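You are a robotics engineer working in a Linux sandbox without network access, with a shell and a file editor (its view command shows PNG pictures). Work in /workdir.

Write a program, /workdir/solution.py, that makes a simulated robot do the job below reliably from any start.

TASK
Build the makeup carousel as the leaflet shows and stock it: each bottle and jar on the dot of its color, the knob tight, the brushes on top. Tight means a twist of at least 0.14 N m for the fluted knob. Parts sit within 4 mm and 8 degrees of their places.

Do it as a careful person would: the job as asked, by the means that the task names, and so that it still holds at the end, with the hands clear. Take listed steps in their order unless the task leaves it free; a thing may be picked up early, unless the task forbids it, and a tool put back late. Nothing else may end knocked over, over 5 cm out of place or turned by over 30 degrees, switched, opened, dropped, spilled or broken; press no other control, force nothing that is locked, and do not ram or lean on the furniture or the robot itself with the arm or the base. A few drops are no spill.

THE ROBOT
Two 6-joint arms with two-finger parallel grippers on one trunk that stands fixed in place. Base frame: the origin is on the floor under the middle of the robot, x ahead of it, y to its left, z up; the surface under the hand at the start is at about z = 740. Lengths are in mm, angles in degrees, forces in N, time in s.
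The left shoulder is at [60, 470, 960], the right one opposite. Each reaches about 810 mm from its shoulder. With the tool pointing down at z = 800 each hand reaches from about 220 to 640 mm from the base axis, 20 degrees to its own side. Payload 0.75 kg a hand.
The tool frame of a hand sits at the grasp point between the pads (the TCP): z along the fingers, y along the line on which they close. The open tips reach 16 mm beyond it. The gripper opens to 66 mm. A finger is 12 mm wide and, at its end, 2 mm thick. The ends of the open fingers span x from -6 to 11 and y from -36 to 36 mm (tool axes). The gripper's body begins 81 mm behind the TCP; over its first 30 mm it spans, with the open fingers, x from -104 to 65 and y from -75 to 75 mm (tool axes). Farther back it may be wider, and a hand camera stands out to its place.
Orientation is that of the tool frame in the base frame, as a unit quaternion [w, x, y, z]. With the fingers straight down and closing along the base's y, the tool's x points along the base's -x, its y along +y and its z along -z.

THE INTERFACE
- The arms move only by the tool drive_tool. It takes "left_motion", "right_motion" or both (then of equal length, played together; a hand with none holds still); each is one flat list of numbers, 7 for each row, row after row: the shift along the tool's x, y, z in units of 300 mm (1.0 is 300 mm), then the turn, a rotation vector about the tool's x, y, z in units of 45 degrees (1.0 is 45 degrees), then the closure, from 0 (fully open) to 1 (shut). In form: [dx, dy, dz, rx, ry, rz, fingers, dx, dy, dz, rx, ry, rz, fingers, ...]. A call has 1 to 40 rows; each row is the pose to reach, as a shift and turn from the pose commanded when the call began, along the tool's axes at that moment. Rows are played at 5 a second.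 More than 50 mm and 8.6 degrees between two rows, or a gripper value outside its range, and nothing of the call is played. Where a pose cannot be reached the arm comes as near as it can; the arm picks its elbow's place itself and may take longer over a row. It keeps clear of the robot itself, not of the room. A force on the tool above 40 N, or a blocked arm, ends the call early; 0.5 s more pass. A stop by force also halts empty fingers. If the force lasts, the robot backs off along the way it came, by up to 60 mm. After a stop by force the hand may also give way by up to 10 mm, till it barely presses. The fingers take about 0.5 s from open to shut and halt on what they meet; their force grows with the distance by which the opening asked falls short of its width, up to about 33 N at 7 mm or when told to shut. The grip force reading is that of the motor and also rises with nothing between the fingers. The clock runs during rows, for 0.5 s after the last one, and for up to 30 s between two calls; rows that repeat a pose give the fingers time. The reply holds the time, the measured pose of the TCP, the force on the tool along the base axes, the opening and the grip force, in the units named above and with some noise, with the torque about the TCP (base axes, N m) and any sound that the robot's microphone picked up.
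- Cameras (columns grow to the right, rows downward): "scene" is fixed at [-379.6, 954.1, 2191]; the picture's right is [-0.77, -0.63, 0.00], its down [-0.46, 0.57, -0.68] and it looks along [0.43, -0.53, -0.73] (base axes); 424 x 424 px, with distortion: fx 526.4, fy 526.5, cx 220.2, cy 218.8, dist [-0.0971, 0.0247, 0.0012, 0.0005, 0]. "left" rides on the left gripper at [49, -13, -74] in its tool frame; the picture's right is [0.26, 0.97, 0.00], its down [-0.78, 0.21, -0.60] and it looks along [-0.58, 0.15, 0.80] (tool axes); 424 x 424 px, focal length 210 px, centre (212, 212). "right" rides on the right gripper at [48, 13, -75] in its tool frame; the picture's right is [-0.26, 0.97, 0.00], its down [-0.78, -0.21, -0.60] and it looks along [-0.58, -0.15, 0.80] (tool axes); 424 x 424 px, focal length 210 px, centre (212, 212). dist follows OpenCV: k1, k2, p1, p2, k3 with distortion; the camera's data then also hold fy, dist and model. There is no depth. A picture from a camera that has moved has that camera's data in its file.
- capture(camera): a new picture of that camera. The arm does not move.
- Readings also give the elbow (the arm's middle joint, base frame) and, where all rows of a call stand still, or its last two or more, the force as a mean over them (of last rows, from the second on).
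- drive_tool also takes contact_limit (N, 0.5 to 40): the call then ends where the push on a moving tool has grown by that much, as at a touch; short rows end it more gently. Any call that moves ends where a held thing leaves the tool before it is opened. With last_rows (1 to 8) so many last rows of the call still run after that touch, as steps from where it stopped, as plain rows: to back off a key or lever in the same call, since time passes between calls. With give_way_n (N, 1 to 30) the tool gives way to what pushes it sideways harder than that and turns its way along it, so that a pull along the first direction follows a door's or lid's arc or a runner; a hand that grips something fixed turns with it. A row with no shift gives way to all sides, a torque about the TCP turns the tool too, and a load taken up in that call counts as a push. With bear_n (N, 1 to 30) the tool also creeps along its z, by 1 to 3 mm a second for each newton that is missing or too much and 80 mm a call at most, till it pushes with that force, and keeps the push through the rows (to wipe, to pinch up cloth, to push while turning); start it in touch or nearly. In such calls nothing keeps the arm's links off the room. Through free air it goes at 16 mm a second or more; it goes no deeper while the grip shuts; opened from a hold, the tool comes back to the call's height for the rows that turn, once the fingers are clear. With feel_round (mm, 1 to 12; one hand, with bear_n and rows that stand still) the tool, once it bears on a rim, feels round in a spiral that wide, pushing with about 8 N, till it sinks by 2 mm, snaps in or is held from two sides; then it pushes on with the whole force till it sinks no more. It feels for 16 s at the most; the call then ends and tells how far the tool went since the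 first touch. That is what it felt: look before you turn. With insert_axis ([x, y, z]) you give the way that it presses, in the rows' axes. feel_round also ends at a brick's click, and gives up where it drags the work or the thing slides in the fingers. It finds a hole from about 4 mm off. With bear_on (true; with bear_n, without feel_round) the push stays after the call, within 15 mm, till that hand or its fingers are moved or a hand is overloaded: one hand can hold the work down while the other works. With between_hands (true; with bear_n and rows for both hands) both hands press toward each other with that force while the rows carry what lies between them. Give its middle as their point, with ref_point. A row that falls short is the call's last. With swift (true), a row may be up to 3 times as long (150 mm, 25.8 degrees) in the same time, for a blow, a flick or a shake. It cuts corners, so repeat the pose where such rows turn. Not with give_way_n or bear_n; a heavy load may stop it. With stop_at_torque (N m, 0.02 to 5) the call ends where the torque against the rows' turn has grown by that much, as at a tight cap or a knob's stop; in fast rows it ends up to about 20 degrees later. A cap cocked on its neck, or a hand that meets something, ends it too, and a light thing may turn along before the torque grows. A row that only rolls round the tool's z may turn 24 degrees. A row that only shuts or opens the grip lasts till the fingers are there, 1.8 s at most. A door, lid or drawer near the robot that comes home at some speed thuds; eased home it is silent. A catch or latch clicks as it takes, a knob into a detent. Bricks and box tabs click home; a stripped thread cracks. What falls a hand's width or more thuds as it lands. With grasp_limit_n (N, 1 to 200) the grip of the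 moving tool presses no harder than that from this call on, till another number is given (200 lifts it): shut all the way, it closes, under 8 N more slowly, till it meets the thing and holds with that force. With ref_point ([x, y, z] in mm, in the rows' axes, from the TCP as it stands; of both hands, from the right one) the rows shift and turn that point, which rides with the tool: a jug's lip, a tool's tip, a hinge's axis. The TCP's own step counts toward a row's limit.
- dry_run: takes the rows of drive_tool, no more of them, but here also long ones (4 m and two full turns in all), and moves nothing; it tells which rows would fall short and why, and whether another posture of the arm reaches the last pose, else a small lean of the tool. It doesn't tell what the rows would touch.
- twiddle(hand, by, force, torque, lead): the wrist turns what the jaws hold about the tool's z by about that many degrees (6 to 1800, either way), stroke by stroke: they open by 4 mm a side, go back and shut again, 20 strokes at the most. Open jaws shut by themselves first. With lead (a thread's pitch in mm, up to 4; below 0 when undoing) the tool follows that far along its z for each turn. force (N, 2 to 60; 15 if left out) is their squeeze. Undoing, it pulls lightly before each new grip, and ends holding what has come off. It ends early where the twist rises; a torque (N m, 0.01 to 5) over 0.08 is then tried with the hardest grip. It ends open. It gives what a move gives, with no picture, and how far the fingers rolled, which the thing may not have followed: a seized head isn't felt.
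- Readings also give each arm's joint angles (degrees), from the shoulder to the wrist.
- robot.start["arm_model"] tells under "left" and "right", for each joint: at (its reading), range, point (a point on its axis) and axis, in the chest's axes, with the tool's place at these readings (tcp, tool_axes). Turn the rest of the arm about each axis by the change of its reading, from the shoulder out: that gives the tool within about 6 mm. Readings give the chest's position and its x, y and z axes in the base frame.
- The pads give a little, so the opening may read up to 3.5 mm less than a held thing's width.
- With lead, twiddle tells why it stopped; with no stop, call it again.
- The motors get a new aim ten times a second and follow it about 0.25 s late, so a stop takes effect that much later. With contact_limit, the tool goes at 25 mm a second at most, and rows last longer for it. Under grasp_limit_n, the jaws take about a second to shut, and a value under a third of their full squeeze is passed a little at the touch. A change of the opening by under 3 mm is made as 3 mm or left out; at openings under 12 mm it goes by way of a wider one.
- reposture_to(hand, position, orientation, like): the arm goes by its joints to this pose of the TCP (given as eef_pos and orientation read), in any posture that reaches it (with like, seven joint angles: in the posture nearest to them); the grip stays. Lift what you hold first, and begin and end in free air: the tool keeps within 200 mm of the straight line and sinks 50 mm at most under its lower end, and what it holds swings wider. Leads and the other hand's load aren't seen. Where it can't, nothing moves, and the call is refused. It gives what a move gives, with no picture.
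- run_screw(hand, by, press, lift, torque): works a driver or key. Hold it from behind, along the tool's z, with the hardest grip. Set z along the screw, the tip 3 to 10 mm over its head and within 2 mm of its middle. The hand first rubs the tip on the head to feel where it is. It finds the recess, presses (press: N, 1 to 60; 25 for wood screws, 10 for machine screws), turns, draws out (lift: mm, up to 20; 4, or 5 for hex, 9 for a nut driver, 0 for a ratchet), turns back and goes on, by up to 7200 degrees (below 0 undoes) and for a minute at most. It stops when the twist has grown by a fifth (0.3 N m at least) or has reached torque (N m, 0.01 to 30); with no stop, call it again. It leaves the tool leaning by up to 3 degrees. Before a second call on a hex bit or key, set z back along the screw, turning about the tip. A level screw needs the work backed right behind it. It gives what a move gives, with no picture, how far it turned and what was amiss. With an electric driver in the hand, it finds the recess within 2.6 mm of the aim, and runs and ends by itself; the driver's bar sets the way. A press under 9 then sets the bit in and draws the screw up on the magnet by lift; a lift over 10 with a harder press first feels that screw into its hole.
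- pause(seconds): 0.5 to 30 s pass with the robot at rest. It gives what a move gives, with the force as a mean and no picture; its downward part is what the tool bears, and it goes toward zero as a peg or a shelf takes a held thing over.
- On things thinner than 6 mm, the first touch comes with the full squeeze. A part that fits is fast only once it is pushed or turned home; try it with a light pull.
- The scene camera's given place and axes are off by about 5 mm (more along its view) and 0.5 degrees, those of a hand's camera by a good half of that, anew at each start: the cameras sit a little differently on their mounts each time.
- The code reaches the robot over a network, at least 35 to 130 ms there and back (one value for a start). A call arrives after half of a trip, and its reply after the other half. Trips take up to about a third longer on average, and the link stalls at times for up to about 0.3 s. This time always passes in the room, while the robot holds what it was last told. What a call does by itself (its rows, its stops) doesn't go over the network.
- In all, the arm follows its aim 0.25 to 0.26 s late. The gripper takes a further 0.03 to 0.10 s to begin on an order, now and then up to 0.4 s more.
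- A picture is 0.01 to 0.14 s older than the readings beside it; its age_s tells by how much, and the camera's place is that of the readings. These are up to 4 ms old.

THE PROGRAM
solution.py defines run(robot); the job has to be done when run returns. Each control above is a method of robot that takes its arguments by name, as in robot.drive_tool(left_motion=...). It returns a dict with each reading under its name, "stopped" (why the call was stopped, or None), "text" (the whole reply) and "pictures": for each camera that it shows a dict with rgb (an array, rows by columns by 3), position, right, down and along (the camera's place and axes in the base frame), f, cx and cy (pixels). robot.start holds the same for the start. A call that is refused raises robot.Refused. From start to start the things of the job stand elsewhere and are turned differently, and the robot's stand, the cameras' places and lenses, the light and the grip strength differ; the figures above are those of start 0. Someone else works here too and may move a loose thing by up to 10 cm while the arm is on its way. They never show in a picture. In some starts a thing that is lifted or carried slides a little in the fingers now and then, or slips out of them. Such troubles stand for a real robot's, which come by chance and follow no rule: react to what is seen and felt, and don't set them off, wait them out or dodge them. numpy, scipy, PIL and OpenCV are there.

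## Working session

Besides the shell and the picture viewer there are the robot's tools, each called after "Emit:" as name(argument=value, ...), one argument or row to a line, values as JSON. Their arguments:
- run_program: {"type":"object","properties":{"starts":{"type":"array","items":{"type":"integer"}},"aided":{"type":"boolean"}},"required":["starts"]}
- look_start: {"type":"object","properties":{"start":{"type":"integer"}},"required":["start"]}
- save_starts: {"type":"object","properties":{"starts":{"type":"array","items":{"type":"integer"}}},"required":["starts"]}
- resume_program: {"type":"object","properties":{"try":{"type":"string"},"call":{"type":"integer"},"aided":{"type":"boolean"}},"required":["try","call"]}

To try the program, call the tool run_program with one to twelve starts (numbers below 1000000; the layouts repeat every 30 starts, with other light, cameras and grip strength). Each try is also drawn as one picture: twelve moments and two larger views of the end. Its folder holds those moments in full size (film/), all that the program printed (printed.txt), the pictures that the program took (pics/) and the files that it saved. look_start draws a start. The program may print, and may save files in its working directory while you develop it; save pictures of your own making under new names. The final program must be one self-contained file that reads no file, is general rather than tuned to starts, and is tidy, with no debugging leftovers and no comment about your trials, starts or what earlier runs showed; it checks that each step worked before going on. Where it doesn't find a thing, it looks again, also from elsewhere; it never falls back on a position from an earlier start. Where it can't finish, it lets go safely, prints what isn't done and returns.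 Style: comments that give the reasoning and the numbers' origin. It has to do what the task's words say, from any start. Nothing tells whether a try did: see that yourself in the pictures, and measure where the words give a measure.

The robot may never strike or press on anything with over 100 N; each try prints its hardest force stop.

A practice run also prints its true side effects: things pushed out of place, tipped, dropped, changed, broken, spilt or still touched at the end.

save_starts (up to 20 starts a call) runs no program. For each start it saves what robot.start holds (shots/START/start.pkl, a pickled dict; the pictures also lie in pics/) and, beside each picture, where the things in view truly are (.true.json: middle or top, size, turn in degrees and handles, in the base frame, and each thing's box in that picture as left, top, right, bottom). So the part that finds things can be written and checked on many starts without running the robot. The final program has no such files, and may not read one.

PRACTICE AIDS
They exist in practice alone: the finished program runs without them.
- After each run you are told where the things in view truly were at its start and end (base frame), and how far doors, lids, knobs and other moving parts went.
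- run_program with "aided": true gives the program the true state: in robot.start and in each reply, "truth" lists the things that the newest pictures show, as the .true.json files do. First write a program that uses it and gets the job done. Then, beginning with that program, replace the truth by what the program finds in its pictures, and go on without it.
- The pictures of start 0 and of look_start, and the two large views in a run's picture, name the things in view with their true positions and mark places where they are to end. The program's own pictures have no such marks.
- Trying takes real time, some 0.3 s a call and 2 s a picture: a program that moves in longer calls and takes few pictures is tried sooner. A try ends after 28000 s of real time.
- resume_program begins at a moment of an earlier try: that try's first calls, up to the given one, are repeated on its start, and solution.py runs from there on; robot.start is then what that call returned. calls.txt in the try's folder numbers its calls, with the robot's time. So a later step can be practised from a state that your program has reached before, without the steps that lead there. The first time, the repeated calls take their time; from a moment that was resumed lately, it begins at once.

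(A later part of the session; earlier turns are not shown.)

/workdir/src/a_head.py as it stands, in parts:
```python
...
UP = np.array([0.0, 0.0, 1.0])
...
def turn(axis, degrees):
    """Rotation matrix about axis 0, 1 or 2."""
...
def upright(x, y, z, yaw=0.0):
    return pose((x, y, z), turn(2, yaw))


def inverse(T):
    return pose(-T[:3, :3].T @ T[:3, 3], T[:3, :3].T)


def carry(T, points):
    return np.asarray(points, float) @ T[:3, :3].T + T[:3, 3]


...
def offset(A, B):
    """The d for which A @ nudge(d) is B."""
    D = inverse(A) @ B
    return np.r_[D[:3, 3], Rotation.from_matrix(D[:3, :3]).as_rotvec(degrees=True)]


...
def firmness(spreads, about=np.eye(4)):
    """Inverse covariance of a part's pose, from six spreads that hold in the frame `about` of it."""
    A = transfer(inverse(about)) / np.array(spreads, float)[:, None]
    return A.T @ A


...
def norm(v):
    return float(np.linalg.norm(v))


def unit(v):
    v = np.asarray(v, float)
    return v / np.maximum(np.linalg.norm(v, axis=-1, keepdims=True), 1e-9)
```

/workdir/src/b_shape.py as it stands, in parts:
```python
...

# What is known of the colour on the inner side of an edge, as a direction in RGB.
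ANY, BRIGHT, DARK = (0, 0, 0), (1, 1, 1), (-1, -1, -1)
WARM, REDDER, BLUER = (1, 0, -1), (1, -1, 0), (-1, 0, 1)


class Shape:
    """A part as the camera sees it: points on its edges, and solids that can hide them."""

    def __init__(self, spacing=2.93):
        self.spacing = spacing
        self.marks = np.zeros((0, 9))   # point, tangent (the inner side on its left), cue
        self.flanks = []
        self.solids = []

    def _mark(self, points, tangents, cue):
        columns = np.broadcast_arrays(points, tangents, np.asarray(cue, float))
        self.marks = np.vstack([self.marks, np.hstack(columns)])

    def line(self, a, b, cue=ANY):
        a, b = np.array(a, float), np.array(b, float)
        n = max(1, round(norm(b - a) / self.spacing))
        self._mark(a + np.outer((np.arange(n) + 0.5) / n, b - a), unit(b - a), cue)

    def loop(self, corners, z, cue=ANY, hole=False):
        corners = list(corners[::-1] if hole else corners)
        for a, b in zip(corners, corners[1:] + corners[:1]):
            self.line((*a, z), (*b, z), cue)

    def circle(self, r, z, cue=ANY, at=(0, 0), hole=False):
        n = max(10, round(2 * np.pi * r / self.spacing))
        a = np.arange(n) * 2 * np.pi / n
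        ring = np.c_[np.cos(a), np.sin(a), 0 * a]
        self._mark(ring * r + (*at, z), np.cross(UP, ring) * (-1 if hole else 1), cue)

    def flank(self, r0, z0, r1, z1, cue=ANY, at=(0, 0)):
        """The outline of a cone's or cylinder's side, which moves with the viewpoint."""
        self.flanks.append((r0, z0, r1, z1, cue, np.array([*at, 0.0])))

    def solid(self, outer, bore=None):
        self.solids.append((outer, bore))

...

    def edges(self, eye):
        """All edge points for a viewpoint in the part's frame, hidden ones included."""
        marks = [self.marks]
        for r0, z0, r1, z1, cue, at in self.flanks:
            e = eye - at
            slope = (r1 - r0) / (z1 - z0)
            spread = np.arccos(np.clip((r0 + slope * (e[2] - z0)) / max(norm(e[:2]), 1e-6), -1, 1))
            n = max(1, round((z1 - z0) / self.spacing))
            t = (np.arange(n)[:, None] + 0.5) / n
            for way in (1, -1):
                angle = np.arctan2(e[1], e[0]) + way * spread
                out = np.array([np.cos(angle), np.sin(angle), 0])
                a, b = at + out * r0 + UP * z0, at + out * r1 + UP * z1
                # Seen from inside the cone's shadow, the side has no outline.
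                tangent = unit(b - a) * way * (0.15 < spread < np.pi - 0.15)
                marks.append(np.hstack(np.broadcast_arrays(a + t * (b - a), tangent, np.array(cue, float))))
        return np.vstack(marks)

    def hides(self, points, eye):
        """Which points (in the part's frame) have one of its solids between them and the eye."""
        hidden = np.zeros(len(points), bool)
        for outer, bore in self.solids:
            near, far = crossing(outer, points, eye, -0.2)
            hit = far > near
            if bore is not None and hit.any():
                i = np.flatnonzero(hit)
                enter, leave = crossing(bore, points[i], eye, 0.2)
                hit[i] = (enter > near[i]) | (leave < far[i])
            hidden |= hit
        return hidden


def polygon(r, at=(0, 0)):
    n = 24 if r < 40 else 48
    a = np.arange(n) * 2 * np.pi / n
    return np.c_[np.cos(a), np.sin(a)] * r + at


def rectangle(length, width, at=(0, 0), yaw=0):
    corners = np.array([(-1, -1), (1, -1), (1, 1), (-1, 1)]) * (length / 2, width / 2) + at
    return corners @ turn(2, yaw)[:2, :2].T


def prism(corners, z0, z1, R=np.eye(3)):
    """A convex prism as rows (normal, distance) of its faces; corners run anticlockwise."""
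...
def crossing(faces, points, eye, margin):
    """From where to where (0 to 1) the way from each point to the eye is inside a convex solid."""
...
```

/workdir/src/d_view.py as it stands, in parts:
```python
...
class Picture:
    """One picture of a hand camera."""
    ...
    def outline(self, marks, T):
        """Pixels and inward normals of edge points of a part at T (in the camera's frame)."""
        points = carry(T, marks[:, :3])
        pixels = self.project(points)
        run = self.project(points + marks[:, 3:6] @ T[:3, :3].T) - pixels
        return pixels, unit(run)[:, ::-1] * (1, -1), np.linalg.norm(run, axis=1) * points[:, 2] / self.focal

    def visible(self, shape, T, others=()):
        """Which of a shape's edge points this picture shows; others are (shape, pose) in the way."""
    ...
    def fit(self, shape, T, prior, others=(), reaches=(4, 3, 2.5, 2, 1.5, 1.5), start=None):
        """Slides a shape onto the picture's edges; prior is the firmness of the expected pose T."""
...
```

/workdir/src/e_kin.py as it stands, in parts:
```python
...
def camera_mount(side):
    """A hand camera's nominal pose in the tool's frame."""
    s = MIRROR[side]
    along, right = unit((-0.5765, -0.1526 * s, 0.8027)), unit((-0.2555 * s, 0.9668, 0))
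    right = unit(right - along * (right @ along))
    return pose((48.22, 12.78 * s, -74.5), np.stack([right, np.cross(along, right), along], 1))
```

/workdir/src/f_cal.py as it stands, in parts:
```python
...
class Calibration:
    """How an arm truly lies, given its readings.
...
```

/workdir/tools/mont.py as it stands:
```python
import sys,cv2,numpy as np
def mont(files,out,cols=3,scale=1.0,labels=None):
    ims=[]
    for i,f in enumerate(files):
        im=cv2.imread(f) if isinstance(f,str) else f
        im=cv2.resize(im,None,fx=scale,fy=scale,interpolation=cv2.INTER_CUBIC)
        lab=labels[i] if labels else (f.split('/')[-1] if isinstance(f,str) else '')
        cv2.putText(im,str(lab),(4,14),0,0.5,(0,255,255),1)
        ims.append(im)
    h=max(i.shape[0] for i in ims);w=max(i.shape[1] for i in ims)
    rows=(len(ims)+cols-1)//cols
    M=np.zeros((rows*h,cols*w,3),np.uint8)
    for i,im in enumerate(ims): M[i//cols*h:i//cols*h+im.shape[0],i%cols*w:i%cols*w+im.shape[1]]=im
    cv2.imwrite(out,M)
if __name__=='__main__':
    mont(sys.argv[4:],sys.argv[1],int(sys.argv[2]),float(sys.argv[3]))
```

Emit:
run_program(
  starts=[0,1,2,3,8,17],
  aided=true,
)

```text
start 0: the program ran to its end; ended at 93 s after 47 calls; force stops 0; side effects: none; picture: runs/010_start0/film.png
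truly, at the start (base frame, mm): carousel foot middle [556.0, -73.0, 766.0], turned -91.0 degrees; glide ring middle [406.0, -239.0, 746.0], turned -111.0 degrees; big turntable middle [445.0, 191.0, 759.0], turned -89.0 degrees; nail lacquer middle [319.0, -371.0, 777.0], turned -127.0 degrees; nail lacquer middle [334.0, -449.0, 777.0], turned 37.0 degrees; balm jar middle [421.0, -139.0, 760.0], turned 176.0 degrees; balm jar middle [526.0, -587.0, 760.0], turned 145.0 degrees; foundation bottle middle [298.0, -202.0, 781.0], turned 89.0 degrees; foundation bottle middle [244.0, -381.0, 781.0], turned -79.0 degrees; perfume bottle middle [356.0, -519.0, 779.0], turned -39.0 degrees; grooved column middle [286.0, -44.0, 801.0], turned -9.0 degrees; divider middle [491.0, -403.0, 794.0], turned 0.0 degrees; divider middle [491.0, -431.0, 794.0], turned 180.0 degrees; divider middle [491.0, -459.0, 794.0], turned 0.0 degrees; divider middle [491.0, -487.0, 794.0], turned 180.0 degrees; top deck middle [555.0, -294.0, 750.0], turned 174.0 degrees
truly, at the end (base frame, mm): carousel foot middle [556.0, -73.0, 766.0], turned -91.0 degrees; glide ring middle [406.0, -239.0, 746.0], turned -111.0 degrees; big turntable middle [445.0, 191.0, 759.0], turned -89.0 degrees; nail lacquer middle [319.0, -371.0, 777.0], turned -127.0 degrees; nail lacquer middle [334.0, -449.0, 777.0], turned 37.0 degrees; balm jar middle [421.0, -139.0, 760.0], turned 176.0 degrees; balm jar middle [526.0, -587.0, 760.0], turned 145.0 degrees; foundation bottle middle [298.0, -202.0, 781.0], turned 89.0 degrees; foundation bottle middle [244.0, -381.0, 781.0], turned -79.0 degrees; perfume bottle middle [356.0, -519.0, 779.0], turned -39.0 degrees; grooved column middle [286.0, -44.0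, 801.0], turned -9.0 degrees; divider middle [491.0, -403.0, 794.0], turned 0.0 degrees; divider middle [491.0, -431.0, 794.0], turned 180.0 degrees; divider middle [491.0, -459.0, 794.0], turned 0.0 degrees; divider middle [491.0, -487.0, 794.0], turned 180.0 degrees; top deck middle [555.0, -294.0, 750.0], turned 174.0 degrees

start 1: the program ran to its end; ended at 94 s after 46 calls; force stops 0; side effects: none; picture: runs/010_start1/film.png
truly, at the start (base frame, mm): carousel foot middle [383.0, 127.0, 766.0], turned -95.0 degrees; glide ring middle [528.0, 137.0, 746.0], turned 106.0 degrees; big turntable middle [410.0, 494.0, 759.0], turned 88.0 degrees; nail lacquer middle [311.0, -6.0, 777.0], turned 97.0 degrees; nail lacquer middle [276.0, -254.0, 777.0], turned -105.0 degrees; balm jar middle [237.0, 240.0, 760.0], turned -63.0 degrees; balm jar middle [304.0, -84.0, 760.0], turned -146.0 degrees; foundation bottle middle [212.0, -78.0, 781.0], turned 70.0 degrees; foundation bottle middle [205.0, -319.0, 781.0], turned -30.0 degrees; perfume bottle middle [325.0, -192.0, 779.0], turned 133.0 degrees; grooved column middle [509.0, 251.0, 801.0], turned 171.0 degrees; divider middle [460.0, -234.0, 794.0], turned -25.0 degrees; divider middle [449.0, -259.0, 794.0], turned 155.0 degrees; divider middle [437.0, -285.0, 794.0], turned -25.0 degrees; divider middle [425.0, -310.0, 794.0], turned 155.0 degrees; top deck middle [563.0, -79.0, 750.0], turned 139.0 degrees
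truly, at the end (base frame, mm): carousel foot middle [383.0, 127.0, 766.0], turned -95.0 degrees; glide ring middle [528.0, 137.0, 746.0], turned 106.0 degrees; big turntable middle [410.0, 494.0, 759.0], turned 88.0 degrees; nail lacquer middle [311.0, -6.0, 777.0], turned 97.0 degrees; nail lacquer middle [276.0, -254.0, 777.0], turned -105.0 degrees; balm jar middle [237.0, 240.0, 760.0], turned -63.0 degrees; balm jar middle [304.0, -84.0, 760.0], turned -146.0 degrees; foundation bottle middle [212.0, -78.0, 781.0], turned 70.0 degrees; foundation bottle middle [205.0, -319.0, 781.0], turned -30.0 degrees; perfume bottle middle [325.0, -192.0, 779.0], turned 133.0 degrees; grooved column middle [509.0, 251.0, 801.0], turned 171.0 degrees; divider middle [460.0, -234.0, 794.0], turned -25.0 degrees; divider middle [449.0, -259.0, 794.0], turned 155.0 degrees; divider middle [437.0, -285.0, 794.0], turned -25.0 degrees; divider middle [425.0, -310.0, 794.0], turned 155.0 degrees; top deck middle [563.0, -79.0, 750.0], turned 139.0 degrees

start 2: the program ran to its end; ended at 90 s after 46 calls; force stops 0; side effects: none; picture: runs/010_start2/film.png
truly, at the start (base frame, mm): carousel foot middle [576.0, 60.0, 766.0], turned -15.0 degrees; glide ring middle [323.0, 60.0, 746.0], turned 86.0 degrees; big turntable middle [503.0, 411.0, 759.0], turned 79.0 degrees; nail lacquer middle [408.0, -98.0, 777.0], turned 52.0 degrees; nail lacquer middle [393.0, -407.0, 777.0], turned -7.0 degrees; balm jar middle [512.0, -84.0, 760.0], turned -22.0 degrees; balm jar middle [451.0, -457.0, 760.0], turned 14.0 degrees; foundation bottle middle [370.0, -326.0, 781.0], turned 89.0 degrees; foundation bottle middle [292.0, -42.0, 781.0], turned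 4.0 degrees; perfume bottle middle [645.0, -383.0, 779.0], turned 54.0 degrees; grooved column middle [394.0, 132.0, 801.0], turned -90.0 degrees; divider middle [541.0, -303.0, 794.0], turned 0.0 degrees; divider middle [541.0, -331.0, 794.0], turned 180.0 degrees; divider middle [541.0, -359.0, 794.0], turned 0.0 degrees; divider middle [541.0, -387.0, 794.0], turned 180.0 degrees; top deck middle [674.0, -161.0, 750.0], turned 72.0 degrees
truly, at the end (base frame, mm): carousel foot middle [576.0, 60.0, 766.0], turned -15.0 degrees; glide ring middle [323.0, 60.0, 746.0], turned 86.0 degrees; big turntable middle [503.0, 411.0, 759.0], turned 79.0 degrees; nail lacquer middle [408.0, -98.0, 777.0], turned 52.0 degrees; nail lacquer middle [393.0, -407.0, 777.0], turned -7.0 degrees; balm jar middle [512.0, -84.0, 760.0], turned -22.0 degrees; balm jar middle [451.0, -457.0, 760.0], turned 14.0 degrees; foundation bottle middle [370.0, -326.0, 781.0], turned 89.0 degrees; foundation bottle middle [292.0, -42.0, 781.0], turned 4.0 degrees; perfume bottle middle [645.0, -383.0, 779.0], turned 54.0 degrees; grooved column middle [394.0, 132.0, 801.0], turned -90.0 degrees; divider middle [541.0, -303.0, 794.0], turned 0.0 degrees; divider middle [541.0, -331.0, 794.0], turned 180.0 degrees; divider middle [541.0, -359.0, 794.0], turned 0.0 degrees; divider middle [541.0, -387.0, 794.0], turned 180.0 degrees; top deck middle [674.0, -161.0, 750.0], turned 72.0 degrees

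start 3: the program ran to its end; ended at 89 s after 46 calls; force stops 0; side effects: none; picture: runs/010_start3/film.png
truly, at the start (base frame, mm): carousel foot middle [396.0, 32.0, 766.0], turned -87.0 degrees; glide ring middle [212.0, -146.0, 746.0], turned -68.0 degrees; big turntable middle [439.0, 253.0, 759.0], turned -1.0 degrees; nail lacquer middle [423.0, -485.0, 777.0], turned 162.0 degrees; nail lacquer middle [385.0, -288.0, 777.0], turned -174.0 degrees; balm jar middle [352.0, -118.0, 760.0], turned 167.0 degrees; balm jar middle [247.0, -40.0, 760.0], turned 152.0 degrees; foundation bottle middle [428.0, -92.0, 781.0], turned 103.0 degrees; foundation bottle middle [388.0, -197.0, 781.0], turned -57.0 degrees; perfume bottle middle [516.0, -491.0, 779.0], turned 14.0 degrees; grooved column middle [209.0, 247.0, 801.0], turned -108.0 degrees; divider middle [582.0, -317.0, 794.0], turned -32.0 degrees; divider middle [567.0, -340.0, 794.0], turned 148.0 degrees; divider middle [552.0, -364.0, 794.0], turned -32.0 degrees; divider middle [537.0, -388.0, 794.0], turned 148.0 degrees; top deck middle [565.0, -159.0, 750.0], turned 67.0 degrees
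truly, at the end (base frame, mm): carousel foot middle [396.0, 32.0, 766.0], turned -87.0 degrees; glide ring middle [212.0, -146.0, 746.0], turned -68.0 degrees; big turntable middle [439.0, 253.0, 759.0], turned -1.0 degrees; nail lacquer middle [423.0, -485.0, 777.0], turned 162.0 degrees; nail lacquer middle [385.0, -288.0, 777.0], turned -174.0 degrees; balm jar middle [352.0, -118.0, 760.0], turned 167.0 degrees; balm jar middle [247.0, -40.0, 760.0], turned 152.0 degrees; foundation bottle middle [428.0, -92.0, 781.0], turned 103.0 degrees; foundation bottle middle [388.0, -197.0, 781.0], turned -57.0 degrees; perfume bottle middle [516.0, -491.0, 779.0], turned 14.0 degrees; grooved column middle [209.0, 247.0, 801.0], turned -108.0 degrees; divider middle [582.0, -317.0, 794.0], turned -32.0 degrees; divider middle [567.0, -340.0, 794.0], turned 148.0 degrees; divider middle [552.0, -364.0, 794.0], turned -32.0 degrees; divider middle [537.0, -388.0, 794.0], turned 148.0 degrees; top deck middle [565.0, -159.0, 750.0], turned 67.0 degrees

start 8: the program ran to its end; ended at 92 s after 46 calls; force stops 0; side effects: none; picture: runs/010_start8/film.png
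truly, at the start (base frame, mm): carousel foot middle [607.0, 108.0, 766.0], turned 81.0 degrees; glide ring middle [368.0, -98.0, 746.0], turned 149.0 degrees; big turntable middle [581.0, 392.0, 759.0], turned -97.0 degrees; nail lacquer middle [448.0, 5.0, 777.0], turned -80.0 degrees; nail lacquer middle [550.0, -39.0, 777.0], turned -48.0 degrees; balm jar middle [494.0, -407.0, 760.0], turned 72.0 degrees; balm jar middle [344.0, -257.0, 760.0], turned -110.0 degrees; foundation bottle middle [481.0, -174.0, 781.0], turned -111.0 degrees; foundation bottle middle [474.0, -272.0, 781.0], turned -130.0 degrees; perfume bottle middle [401.0, -187.0, 779.0], turned -10.0 degrees; grooved column middle [376.0, 153.0, 801.0], turned 164.0 degrees; divider middle [636.0, -326.0, 794.0], turned 4.0 degrees; divider middle [638.0, -354.0, 794.0], turned -176.0 degrees; divider middle [640.0, -382.0, 794.0], turned 4.0 degrees; divider middle [642.0, -410.0, 794.0], turned -176.0 degrees; top deck middle [670.0, -194.0, 750.0], turned -103.0 degrees
truly, at the end (base frame, mm): carousel foot middle [607.0, 108.0, 766.0], turned 81.0 degrees; glide ring middle [368.0, -98.0, 746.0], turned 149.0 degrees; big turntable middle [581.0, 392.0, 759.0], turned -97.0 degrees; nail lacquer middle [448.0, 5.0, 777.0], turned -80.0 degrees; nail lacquer middle [550.0, -39.0, 777.0], turned -48.0 degrees; balm jar middle [494.0, -407.0, 760.0], turned 72.0 degrees; balm jar middle [344.0, -257.0, 760.0], turned -110.0 degrees; foundation bottle middle [481.0, -174.0, 781.0], turned -111.0 degrees; foundation bottle middle [474.0, -272.0, 781.0], turned -130.0 degrees; perfume bottle middle [401.0, -187.0, 779.0], turned -10.0 degrees; grooved column middle [376.0, 153.0, 801.0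], turned 164.0 degrees; divider middle [636.0, -326.0, 794.0], turned 4.0 degrees; divider middle [638.0, -354.0, 794.0], turned -176.0 degrees; divider middle [640.0, -382.0, 794.0], turned 4.0 degrees; divider middle [642.0, -410.0, 794.0], turned -176.0 degrees; top deck middle [670.0, -194.0, 750.0], turned -103.0 degrees

start 17: the program ran to its end; ended at 93 s after 46 calls; force stops 0; side effects: none; picture: runs/010_start17/film.png
truly, at the start (base frame, mm): carousel foot middle [396.0, 140.0, 766.0], turned -90.0 degrees; glide ring middle [218.0, 62.0, 746.0], turned -37.0 degrees; big turntable middle [404.0, 535.0, 759.0], turned -92.0 degrees; nail lacquer middle [290.0, -18.0, 777.0], turned -6.0 degrees; nail lacquer middle [463.0, -379.0, 777.0], turned -112.0 degrees; balm jar middle [226.0, -202.0, 760.0], turned 91.0 degrees; balm jar middle [203.0, -333.0, 760.0], turned -45.0 degrees; foundation bottle middle [261.0, -106.0, 781.0], turned -138.0 degrees; foundation bottle middle [297.0, 254.0, 781.0], turned 155.0 degrees; perfume bottle middle [364.0, -366.0, 779.0], turned -112.0 degrees; grooved column middle [205.0, 214.0, 801.0], turned 87.0 degrees; divider middle [448.0, -201.0, 794.0], turned 4.0 degrees; divider middle [450.0, -229.0, 794.0], turned -176.0 degrees; divider middle [452.0, -257.0, 794.0], turned 4.0 degrees; divider middle [454.0, -285.0, 794.0], turned -176.0 degrees; top deck middle [483.0, -57.0, 750.0], turned 131.0 degrees
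truly, at the end (base frame, mm): carousel foot middle [396.0, 140.0, 766.0], turned -90.0 degrees; glide ring middle [218.0, 62.0, 746.0], turned -37.0 degrees; big turntable middle [404.0, 535.0, 759.0], turned -92.0 degrees; nail lacquer middle [290.0, -18.0, 777.0], turned -6.0 degrees; nail lacquer middle [463.0, -379.0, 777.0], turned -112.0 degrees; balm jar middle [226.0, -202.0, 760.0], turned 91.0 degrees; balm jar middle [203.0, -333.0, 760.0], turned -45.0 degrees; foundation bottle middle [261.0, -106.0, 781.0], turned -138.0 degrees; foundation bottle middle [297.0, 254.0, 781.0], turned 155.0 degrees; perfume bottle middle [364.0, -366.0, 779.0], turned -112.0 degrees; grooved column middle [205.0, 214.0, 801.0], turned 87.0 degrees; divider middle [448.0, -201.0, 794.0], turned 4.0 degrees; divider middle [450.0, -229.0, 794.0], turned -176.0 degrees; divider middle [452.0, -257.0, 794.0], turned 4.0 degrees; divider middle [454.0, -285.0, 794.0], turned -176.0 degrees; top deck middle [483.0, -57.0, 750.0], turned 131.0 degrees
```

```bash
cd /workdir; cat runs/010_start*/printed.txt | head; python3 tools/mont.py v/a.png 5 0.9 $(ls runs/010_start8/pics/*.png | tail -18)
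```

```text
(no output)
```

View /workdir/v/a.png

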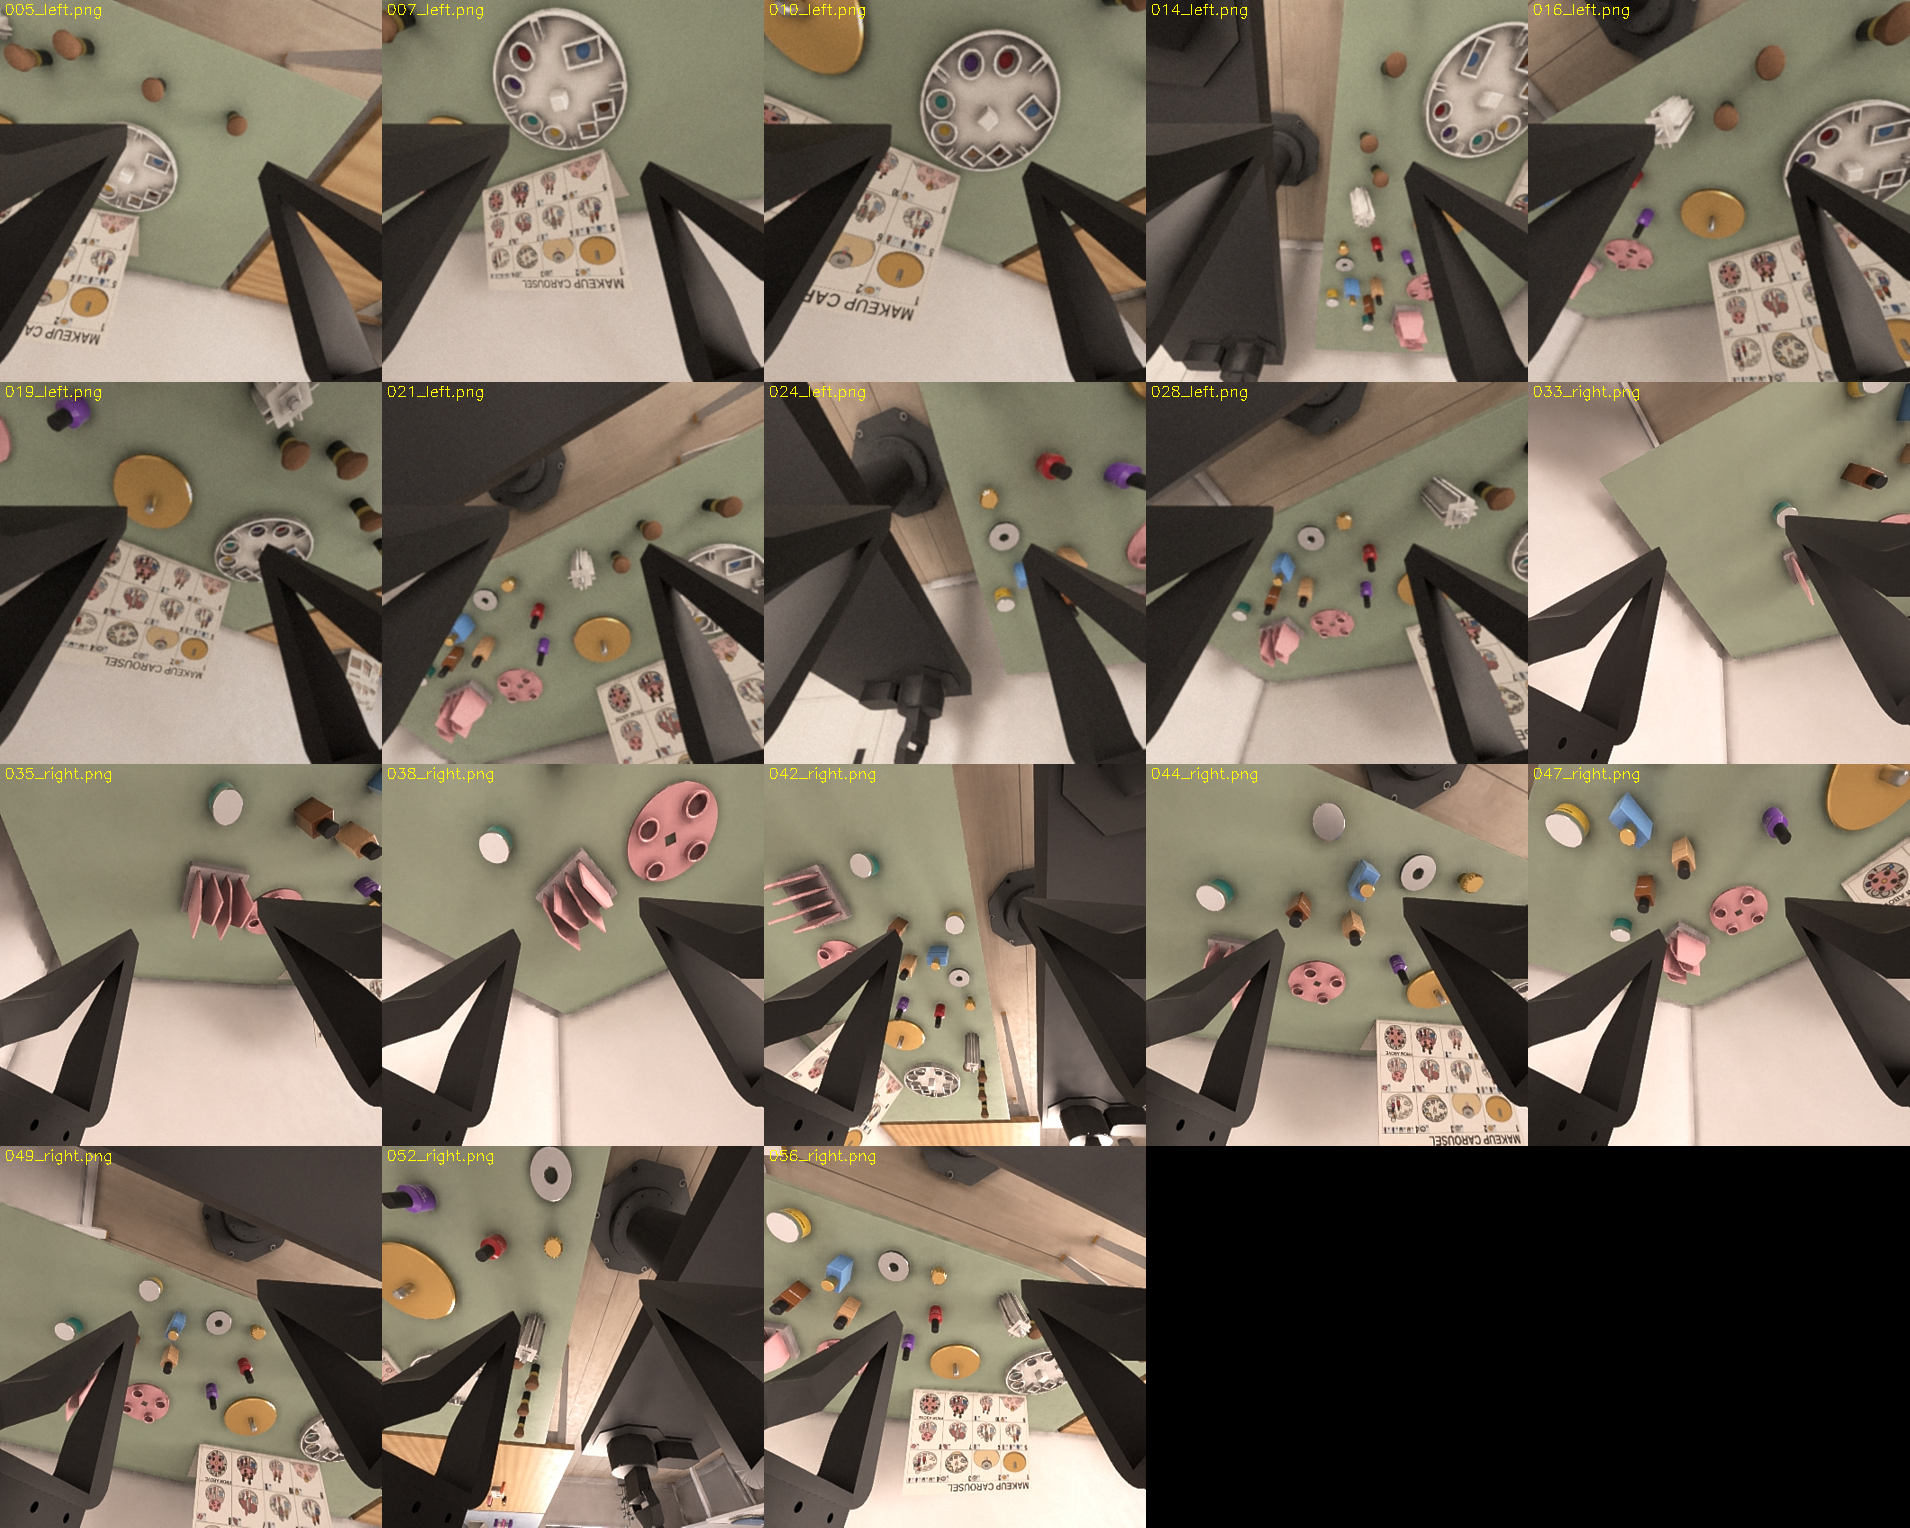

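```bash
cd /workdir; python3 - <<'E'
import re
s=open('src/b_shape.py').read()
a=s.index('# What is known');b=s.index('def polygon')
new='''# What is known of the colour on the inner side of an edge, as a direction in RGB.
CUES = collections.defaultdict(lambda: (0, 0, 0), white=(1, 1, 1), black=(-1, -1, -1), red=(1, -1, 0),
                               pink=(1, -1, 0), teal=(-1, 1, 0), blue=(-1, 0, 1), purple=(0, -1, 1),
                               **dict.fromkeys(("gold", "yellow", "tan", "brown", "bristle"), (1, 0, -1)))


class Shape:
    """A part as the camera sees it: points on its edges, and painted solids that can hide them."""

    def __init__(self, spacing=1.93):
        self.spacing = spacing
        self.marks = np.zeros((0, 9))   # point, tangent (the inner side on its left), cue
        self.flanks = []
        self.solids = []

    def _mark(self, points, tangents, paint):
        columns = np.broadcast_arrays(points, tangents, np.array(CUES[paint], float))
        self.marks = np.vstack([self.marks, np.hstack(columns)])

    def line(self, a, b, paint=None):
        a, b = np.array(a, float), np.array(b, float)
        n = max(1, round(norm(b - a) / self.spacing))
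        self._mark(a + np.outer((np.arange(n) + 0.5) / n, b - a), unit(b - a), paint)

    def loop(self, corners, z, paint=None, hole=False):
        corners = list(corners[::-1] if hole else corners)
        for a, b in zip(corners, corners[1:] + corners[:1]):
            self.line((*a, z), (*b, z), paint)

    def circle(self, r, z, paint=None, at=(0, 0), hole=False):
        n = max(10, round(2 * np.pi * r / self.spacing))
        a = np.arange(n) * 2 * np.pi / n
        ring = np.c_[np.cos(a), np.sin(a), 0 * a]
        self._mark(ring * r + (*at, z), np.cross(UP, ring) * (-1 if hole else 1), paint)

    def flank(self, r0, z0, r1, z1, paint=None, at=(0, 0)):
        """The outline of a cone's or cylinder's side, which moves with the viewpoint."""
        self.flanks.append((r0, z0, r1, z1, CUES[paint], np.array([*at, 0.0])))

    def solid(self, paint, outer, bore=None):
        self.solids.append((paint, outer, bore))

    def barrel(self, paint, r, z0, z1, at=(0, 0), bore=None):
        self.flank(r, z0, r, z1, paint, at)
        self.solid(paint, prism(polygon(r, at), z0, z1), bore and prism(polygon(bore * 1.01, at), z0 - 1, z1 + 1))

    def block(self, paint, corners, z0, z1):
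        self.loop(corners, z1)
        for c in corners:
            self.line((*c, z0), (*c, z1))
        self.solid(paint, prism(corners, z0, z1))

''' + s[s.index('    def edges(self, eye)'):s.index('    def hides(')] + '''    def cast(self, points, eye, margin=0.0):
        """For each point, the solid that the eye sees on the way to it (-1 for none) and how far
        that is along the way from the point (0) to the eye (1)."""
        which, where = np.full(len(points), -1), np.zeros(len(points))
        for k, (_, outer, bore) in enumerate(self.solids):
            near, far = crossing(outer, points, eye, -margin)
            i = np.flatnonzero(far > near)
            if bore is not None and len(i):
                enter, leave = crossing(bore, points[i], eye, margin)
                far[i] = np.where(leave < far[i], far[i], np.minimum(enter, far[i]))
            seen = far > np.maximum(near, where)
            which[seen], where[seen] = k, far[seen]
        return which, where

    def hides(self, points, eye):
        return self.cast(points, eye, 0.2)[0] >= 0


'''
open('src/b_shape.py','w').write(s[:a]+new+s[b:])
E
cat > src/c_parts.py <<'E'


# --------------------------------------------------------------------------------- parts
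# All sizes were measured in close-up pictures of the hand cameras.

def foot_shape():
    s = Shape(2.93)
    s.circle(72.3, 12.5)
    s.circle(75, 9, "gold")
    s.solid("gold", prism(polygon(72.3), 0, 12.5))
    s.barrel("steel", 8, 12.5, 49)
    s.circle(5.4, 52)
    return s


def ring_shape():
    s = Shape()
    s.barrel("steel", 28, 0, 12, bore=8.55)
    s.circle(28, 0)
    s.circle(28, 12)
    s.circle(8.55, 12, hole=True)
    return s


# The turntable's pockets: the middle, the kind of thing that fits, and the pocket's turn.
POCKETS = [((36.55, 72.6), "jar"), ((72.6, 36.55), "jar"), ((72.6, -36.55), "lacquer"), ((36.55, -72.6), "lacquer"),
           ((-54.1, -56.0), "perfume"), ((-36.55, 72.6), "foundation"), ((-72.6, 36.55), "foundation")]
FLOOR, POCKET_TOP = 7.0, 20.5   # heights on the turntable


def turntable_shape():
    s = Shape(2.93)
    s.circle(113, 21.8, "white")
    s.circle(109.56, 21.8, "white", hole=True)
    s.solid("white", prism(polygon(113), 0, 21.8), prism(polygon(109.9), FLOOR - 0.5, 99))
    for at, kind in POCKETS:
        if kind in ("jar", "lacquer"):
            inner, outer = (20.55, 23.72) if kind == "jar" else (15.52, 18.62)
            s.circle(outer, POCKET_TOP, "white", at)
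            s.circle(inner, POCKET_TOP, "white", at, hole=True)
            outer, inner = polygon(outer, at), polygon(inner * 1.01, at)
        else:
            sizes = ((48.3, 25.6), (54.75, 32.56)) if kind == "perfume" else ((29.6, 29.6), (36.8, 36.8))
            inner, outer = (rectangle(*size, at) for size in sizes)
            s.loop(outer, POCKET_TOP, "white")
            s.loop(inner, POCKET_TOP, "white", hole=True)
        s.solid("white", prism(outer, FLOOR, POCKET_TOP), prism(inner, 0, 99))
        s.circle(10.87, FLOOR, "black", at)
    for yaw, y in itertools.product(range(0, 360, 90), (4.8, -4.8)):
        wall = rectangle(23.7, 1.63, (97.7, y), yaw)
        s.loop(wall, 21.9, "white")
        s.solid("white", prism(wall, FLOOR, 21.9))
    s.loop(rectangle(24, 24), 35.5)
    s.solid("white", prism(rectangle(24, 24), FLOOR, 35.5))
    return s


def jar_shape(paint):
    s = Shape()
    s.barrel(paint, 20, 1, 28.5)
    s.circle(20, 1, paint)
    s.circle(20.2, 28.5)
    s.barrel(None, 20.4, 28.5, 39.5)   # the lid's side mirrors whatever is near
    s.solid("steel", prism(polygon(20.4), 39.5, 40))
    s.circle(20.4, 40)
    return s


def lacquer_shape(paint):
    s = Shape()
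    s.barrel(paint, 15, 1, 37)
    s.circle(15, 1, paint)
    s.circle(15, 37)
    s.solid(paint, prism(polygon(11), 37, 40))
    s.barrel("black", 8.08, 41.7, 74)
    s.circle(8.08, 41.7, "black")
    s.circle(8.08, 74)
    return s


def bottle_shape(paint, length, width, shoulder, cap, top):
    s = Shape()
    s.block(paint, rectangle(length, width), 1, shoulder)
    s.loop(rectangle(length, width), 1, paint)
    s.barrel(cap, 9.47, shoulder, top)
    s.circle(9.47, top)
    return s


def column_shape():
    s = Shape()
    s.block("white", rectangle(32, 32), 0, 103)
    s.loop(rectangle(32, 32), 0)
    s.block("white", rectangle(16, 16), 103, 107)
    s.barrel("steel", 4, 107, 122)
    s.circle(4, 122)
    for yaw, y in itertools.product(range(0, 360, 90), (3.9, -3.9)):
        s.block("white", rectangle(7, 3.2, (19.5, y), yaw), 0, 98)
    return s


DIVIDER = np.array([(-44, 0), (44, 0), (44, 50), (7.9, 100), (-44, 100)], float)   # x and z; tall side at -x


def add_divider(s, T=np.eye(4)):
    for y in (-2, 2):
        corners = carry(T, np.insert(DIVIDER, 1, y, axis=1))
        for a, b in zip(corners, np.roll(corners, -1, 0)):
            s.line(a, b)
    faces = prism(DIVIDER, -2, 2, T[:3, :3] @ turn(0, 90))
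    faces[:, 3] += faces[:, :3] @ T[:3, 3]
    s.solid("pink", faces)
    return s


RACK_SLOTS = [upright(0, 42 - 28 * i, 4, 180 * i) for i in range(4)]


def rack_shape(dividers=()):
    s = Shape(2.93)
    s.block("rack", rectangle(104.3, 116.4), 0, 19.75)
    s.loop(rectangle(104.3, 116.4), 0)
    for T in dividers:
        add_divider(s, T)
    return s


CUPS = [47.2 * turn(2, 45 + 90 * i)[:2, 0] for i in range(4)]
DECK_FLOOR = 6.6


def deck_shape():
    s = Shape(2.93)
    s.circle(70, 0, "pink")
    s.circle(70, DECK_FLOOR)
    s.loop(rectangle(16.8, 16.8), DECK_FLOOR, hole=True)
    s.solid("pink", prism(polygon(70), 0, DECK_FLOOR), prism(rectangle(16.8, 16.8), -1, 9))
    for at in CUPS:
        s.barrel("pink", 15, DECK_FLOOR, 20, at, bore=12.7)
        s.circle(15, 20, at=at)
        s.circle(12.7, 20, at=at, hole=True)
    return s


def knob_shape():
    s = Shape()
    s.barrel("gold", 14, 0, 20)
    s.circle(14, 0, "gold")
    s.circle(14, 20)
    return s


def brush_shape():
    s = Shape()
    s.barrel("black", 11.3, 0, 30)
    s.circle(11.3, 0, "black")
    s.barrel(None, 11.85, 30, 40)   # the ferrule mirrors whatever is near
    s.flank(11.85, 40, 17.4, 62.5, "bristle")
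    s.circle(17.4, 62.5, "bristle")
    for r, z0, z1 in ((13, 40, 52), (15.5, 52, 61), (17.4, 61, 63.5), (13.5, 63.5, 69)):
        s.solid("bristle", prism(polygon(r), z0, z1))
    return s


# A finger's corners in the tool's frame, y counted from half the gap: the four of its tip,
# then the same four at its root (near the camera or far, inner or outer).
FINGER = np.array([(7.1, 0.6, 17.1), (-2.8, 0.6, 17.1), (7.1, 3.6, 17.1), (-2.8, 3.6, 17.1),
                   (23, 7.9, -54), (-29, 7.9, -54), (20.6, 36.7, -54), (-29, 30, -54)])


def fingers(gap):
    return [(FINGER + (0, gap / 2, 0)) * (1, way, 1) for way in (1, -1)]


def fingers_shape(gap):
    """The edges with which the open fingers stand out against the room."""
    s = Shape(1.47)
    for way, c in zip((1, -1), fingers(gap)):
        run = [c[2] + 0.38 * (c[6] - c[2]), c[2], c[0], c[1], c[1] + 0.8 * (c[5] - c[1])][::way]
        for a, b in zip(run, run[1:]):
            if norm(a - b) > 5:
                s.line(b, a, "black")
    return s
E
cat > tools/lib.py <<'E'
import sys,pickle,glob,time,json
sys.path.insert(0,'/workdir/tools')
from mont import mont
exec(compile(''.join(open(f).read() for f in sorted(glob.glob('/workdir/src/*.py'))),'/workdir/v/all.py','exec'))
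open('/workdir/v/all.py','w').write(''.join(open(f).read() for f in sorted(glob.glob('/workdir/src/*.py'))))
np.set_printoptions(linewidth=200,suppress=True,precision=2)
def draw(p,items,size=620,box=None,gamma=.8):
    px=np.vstack([p.outline(m[s],T)[0] for sh,T in items for m,s in [p.visible(sh,T)]]+[np.zeros((0,2))])
    if box is None: c=(px.min(0)+px.max(0))/2;r=(px.max(0)-px.min(0)).max()/2+8
    else: c=np.array(box[:2],float);r=box[2]
    z=size/2/r;M=np.array([[z,0,size/2-z*c[0]],[0,z,size/2-z*c[1]]])
    im=cv2.warpAffine((255*(p.rgb[...,::-1]/255)**gamma).astype('u1'),M,(size,size),flags=cv2.INTER_CUBIC)
    for q in px: cv2.circle(im,tuple(np.rint((q*z+M[:,2])*16).astype(int)),14,(0,0,255),-1,cv2.LINE_AA,4)
    return im
def load(run): return pickle.load(open(glob.glob(f'/workdir/runs/{run}*/log.pkl')[0] if '_' not in run else f'/workdir/runs/{run}/log.pkl','rb'))
def truth(L):
    out={}
    for n,kw,r in L['log']:
        for t in r.get('truth') or []: out[(t['name'],*t['centre'])]=t
    return list(out.values())
E
cat > tools/t1.py <<'E'
from lib import *
ims=[]
for run in ('010_start0','010_start8','010_start17'):
  L=load(run)
  if run=='010_start0':
    for t in truth(L): print(t['name'],t['centre'],t['size'],t['yaw'],end='; ')
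  for side in('left','right'):
    S=[s for s in L['shots'] if s[0]==side];d=dict(S[0][3]['pictures'][side]);d['rgb']=np.mean([s[3]['pictures'][side]['rgb'] for s in S],0)
    p=Picture(d);sh=fingers_shape(S[0][2]);T=inverse(camera_mount(side))
    f=p.fit(sh,T,firmness(Calibration.SPREAD[12:]),reaches=(24,16,10,6,4,3,2,1.5,1.5))
    print(run,side,S[0][2],f.match,-offset(T,f.T),np.sqrt(np.diag(np.linalg.inv(f.info+firmness(Calibration.SPREAD[12:])))))
    ims.append(draw(p,[(sh,f.T)],box=(212,212,212)))
mont(ims,'/workdir/v/a.png',3)
E
cd tools; python3 t1.py
```

```text
carousel foot [556.0, -73.0, 766.0] [150.0, 150.0, 52.0] -91.0; glide ring [406.0, -239.0, 746.0] [56.0, 56.0, 12.0] -111.0; big turntable [445.0, 191.0, 759.0] [226.0, 226.0, 38.0] -89.0; nail lacquer [319.0, -371.0, 777.0] [30.0, 30.0, 74.0] -127.0; nail lacquer [334.0, -449.0, 777.0] [30.0, 30.0, 74.0] 37.0; balm jar [421.0, -139.0, 760.0] [41.0, 41.0, 40.0] 176.0; balm jar [526.0, -587.0, 760.0] [41.0, 41.0, 40.0] 145.0; foundation bottle [298.0, -202.0, 781.0] [28.0, 28.0, 83.0] 89.0; foundation bottle [244.0, -381.0, 781.0] [28.0, 28.0, 83.0] -79.0; perfume bottle [356.0, -519.0, 779.0] [46.0, 24.0, 79.0] -39.0; grooved column [286.0, -44.0, 801.0] [46.0, 46.0, 122.0] -9.0; divider [491.0, -403.0, 794.0] [88.0, 4.0, 100.0] 0.0; divider [491.0, -431.0, 794.0] [88.0, 4.0, 100.0] 180.0; divider [491.0, -459.0, 794.0] [88.0, 4.0, 100.0] 0.0; divider [491.0, -487.0, 794.0] [88.0, 4.0, 100.0] 180.0; top deck [555.0, -294.0, 750.0] [140.0, 140.0, 20.0] 174.0; 010_start0 left 65.9 0.2898550724637681 [ -1.65  -1.57 -11.38   0.02  -0.1    0.06] [0.59 0.77 2.25 0.28 0.28 0.26]
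010_start0 right 65.9 0.6956521739130435 [ 1.41  4.63 -5.83  0.07  0.03 -0.16] [0.13 0.13 0.41 0.21 0.25 0.2 ]
010_start8 left 66.1 0.10869565217391304 [ 3.3  -0.95 16.63  0.06 -0.01 -0.05] [0.27 0.26 0.68 0.27 0.29 0.28]
010_start8 right 66.1 0.6086956521739131 [ 0.62 -1.75 -6.26  0.06  0.05 -0.07] [0.13 0.13 0.45 0.22 0.26 0.19]
010_start17 left 66.1 0.43478260869565216 [  2.54  -1.41 -11.17  -0.11   0.02   0.17] [0.18 0.2  0.6  0.25 0.27 0.23]
010_start17 right 66.1 0.057971014492753624 [-5.12 -3.95 -0.58  0.01  0.01 -0.01] [0.51 0.27 2.35 0.3  0.3  0.3 ]
```

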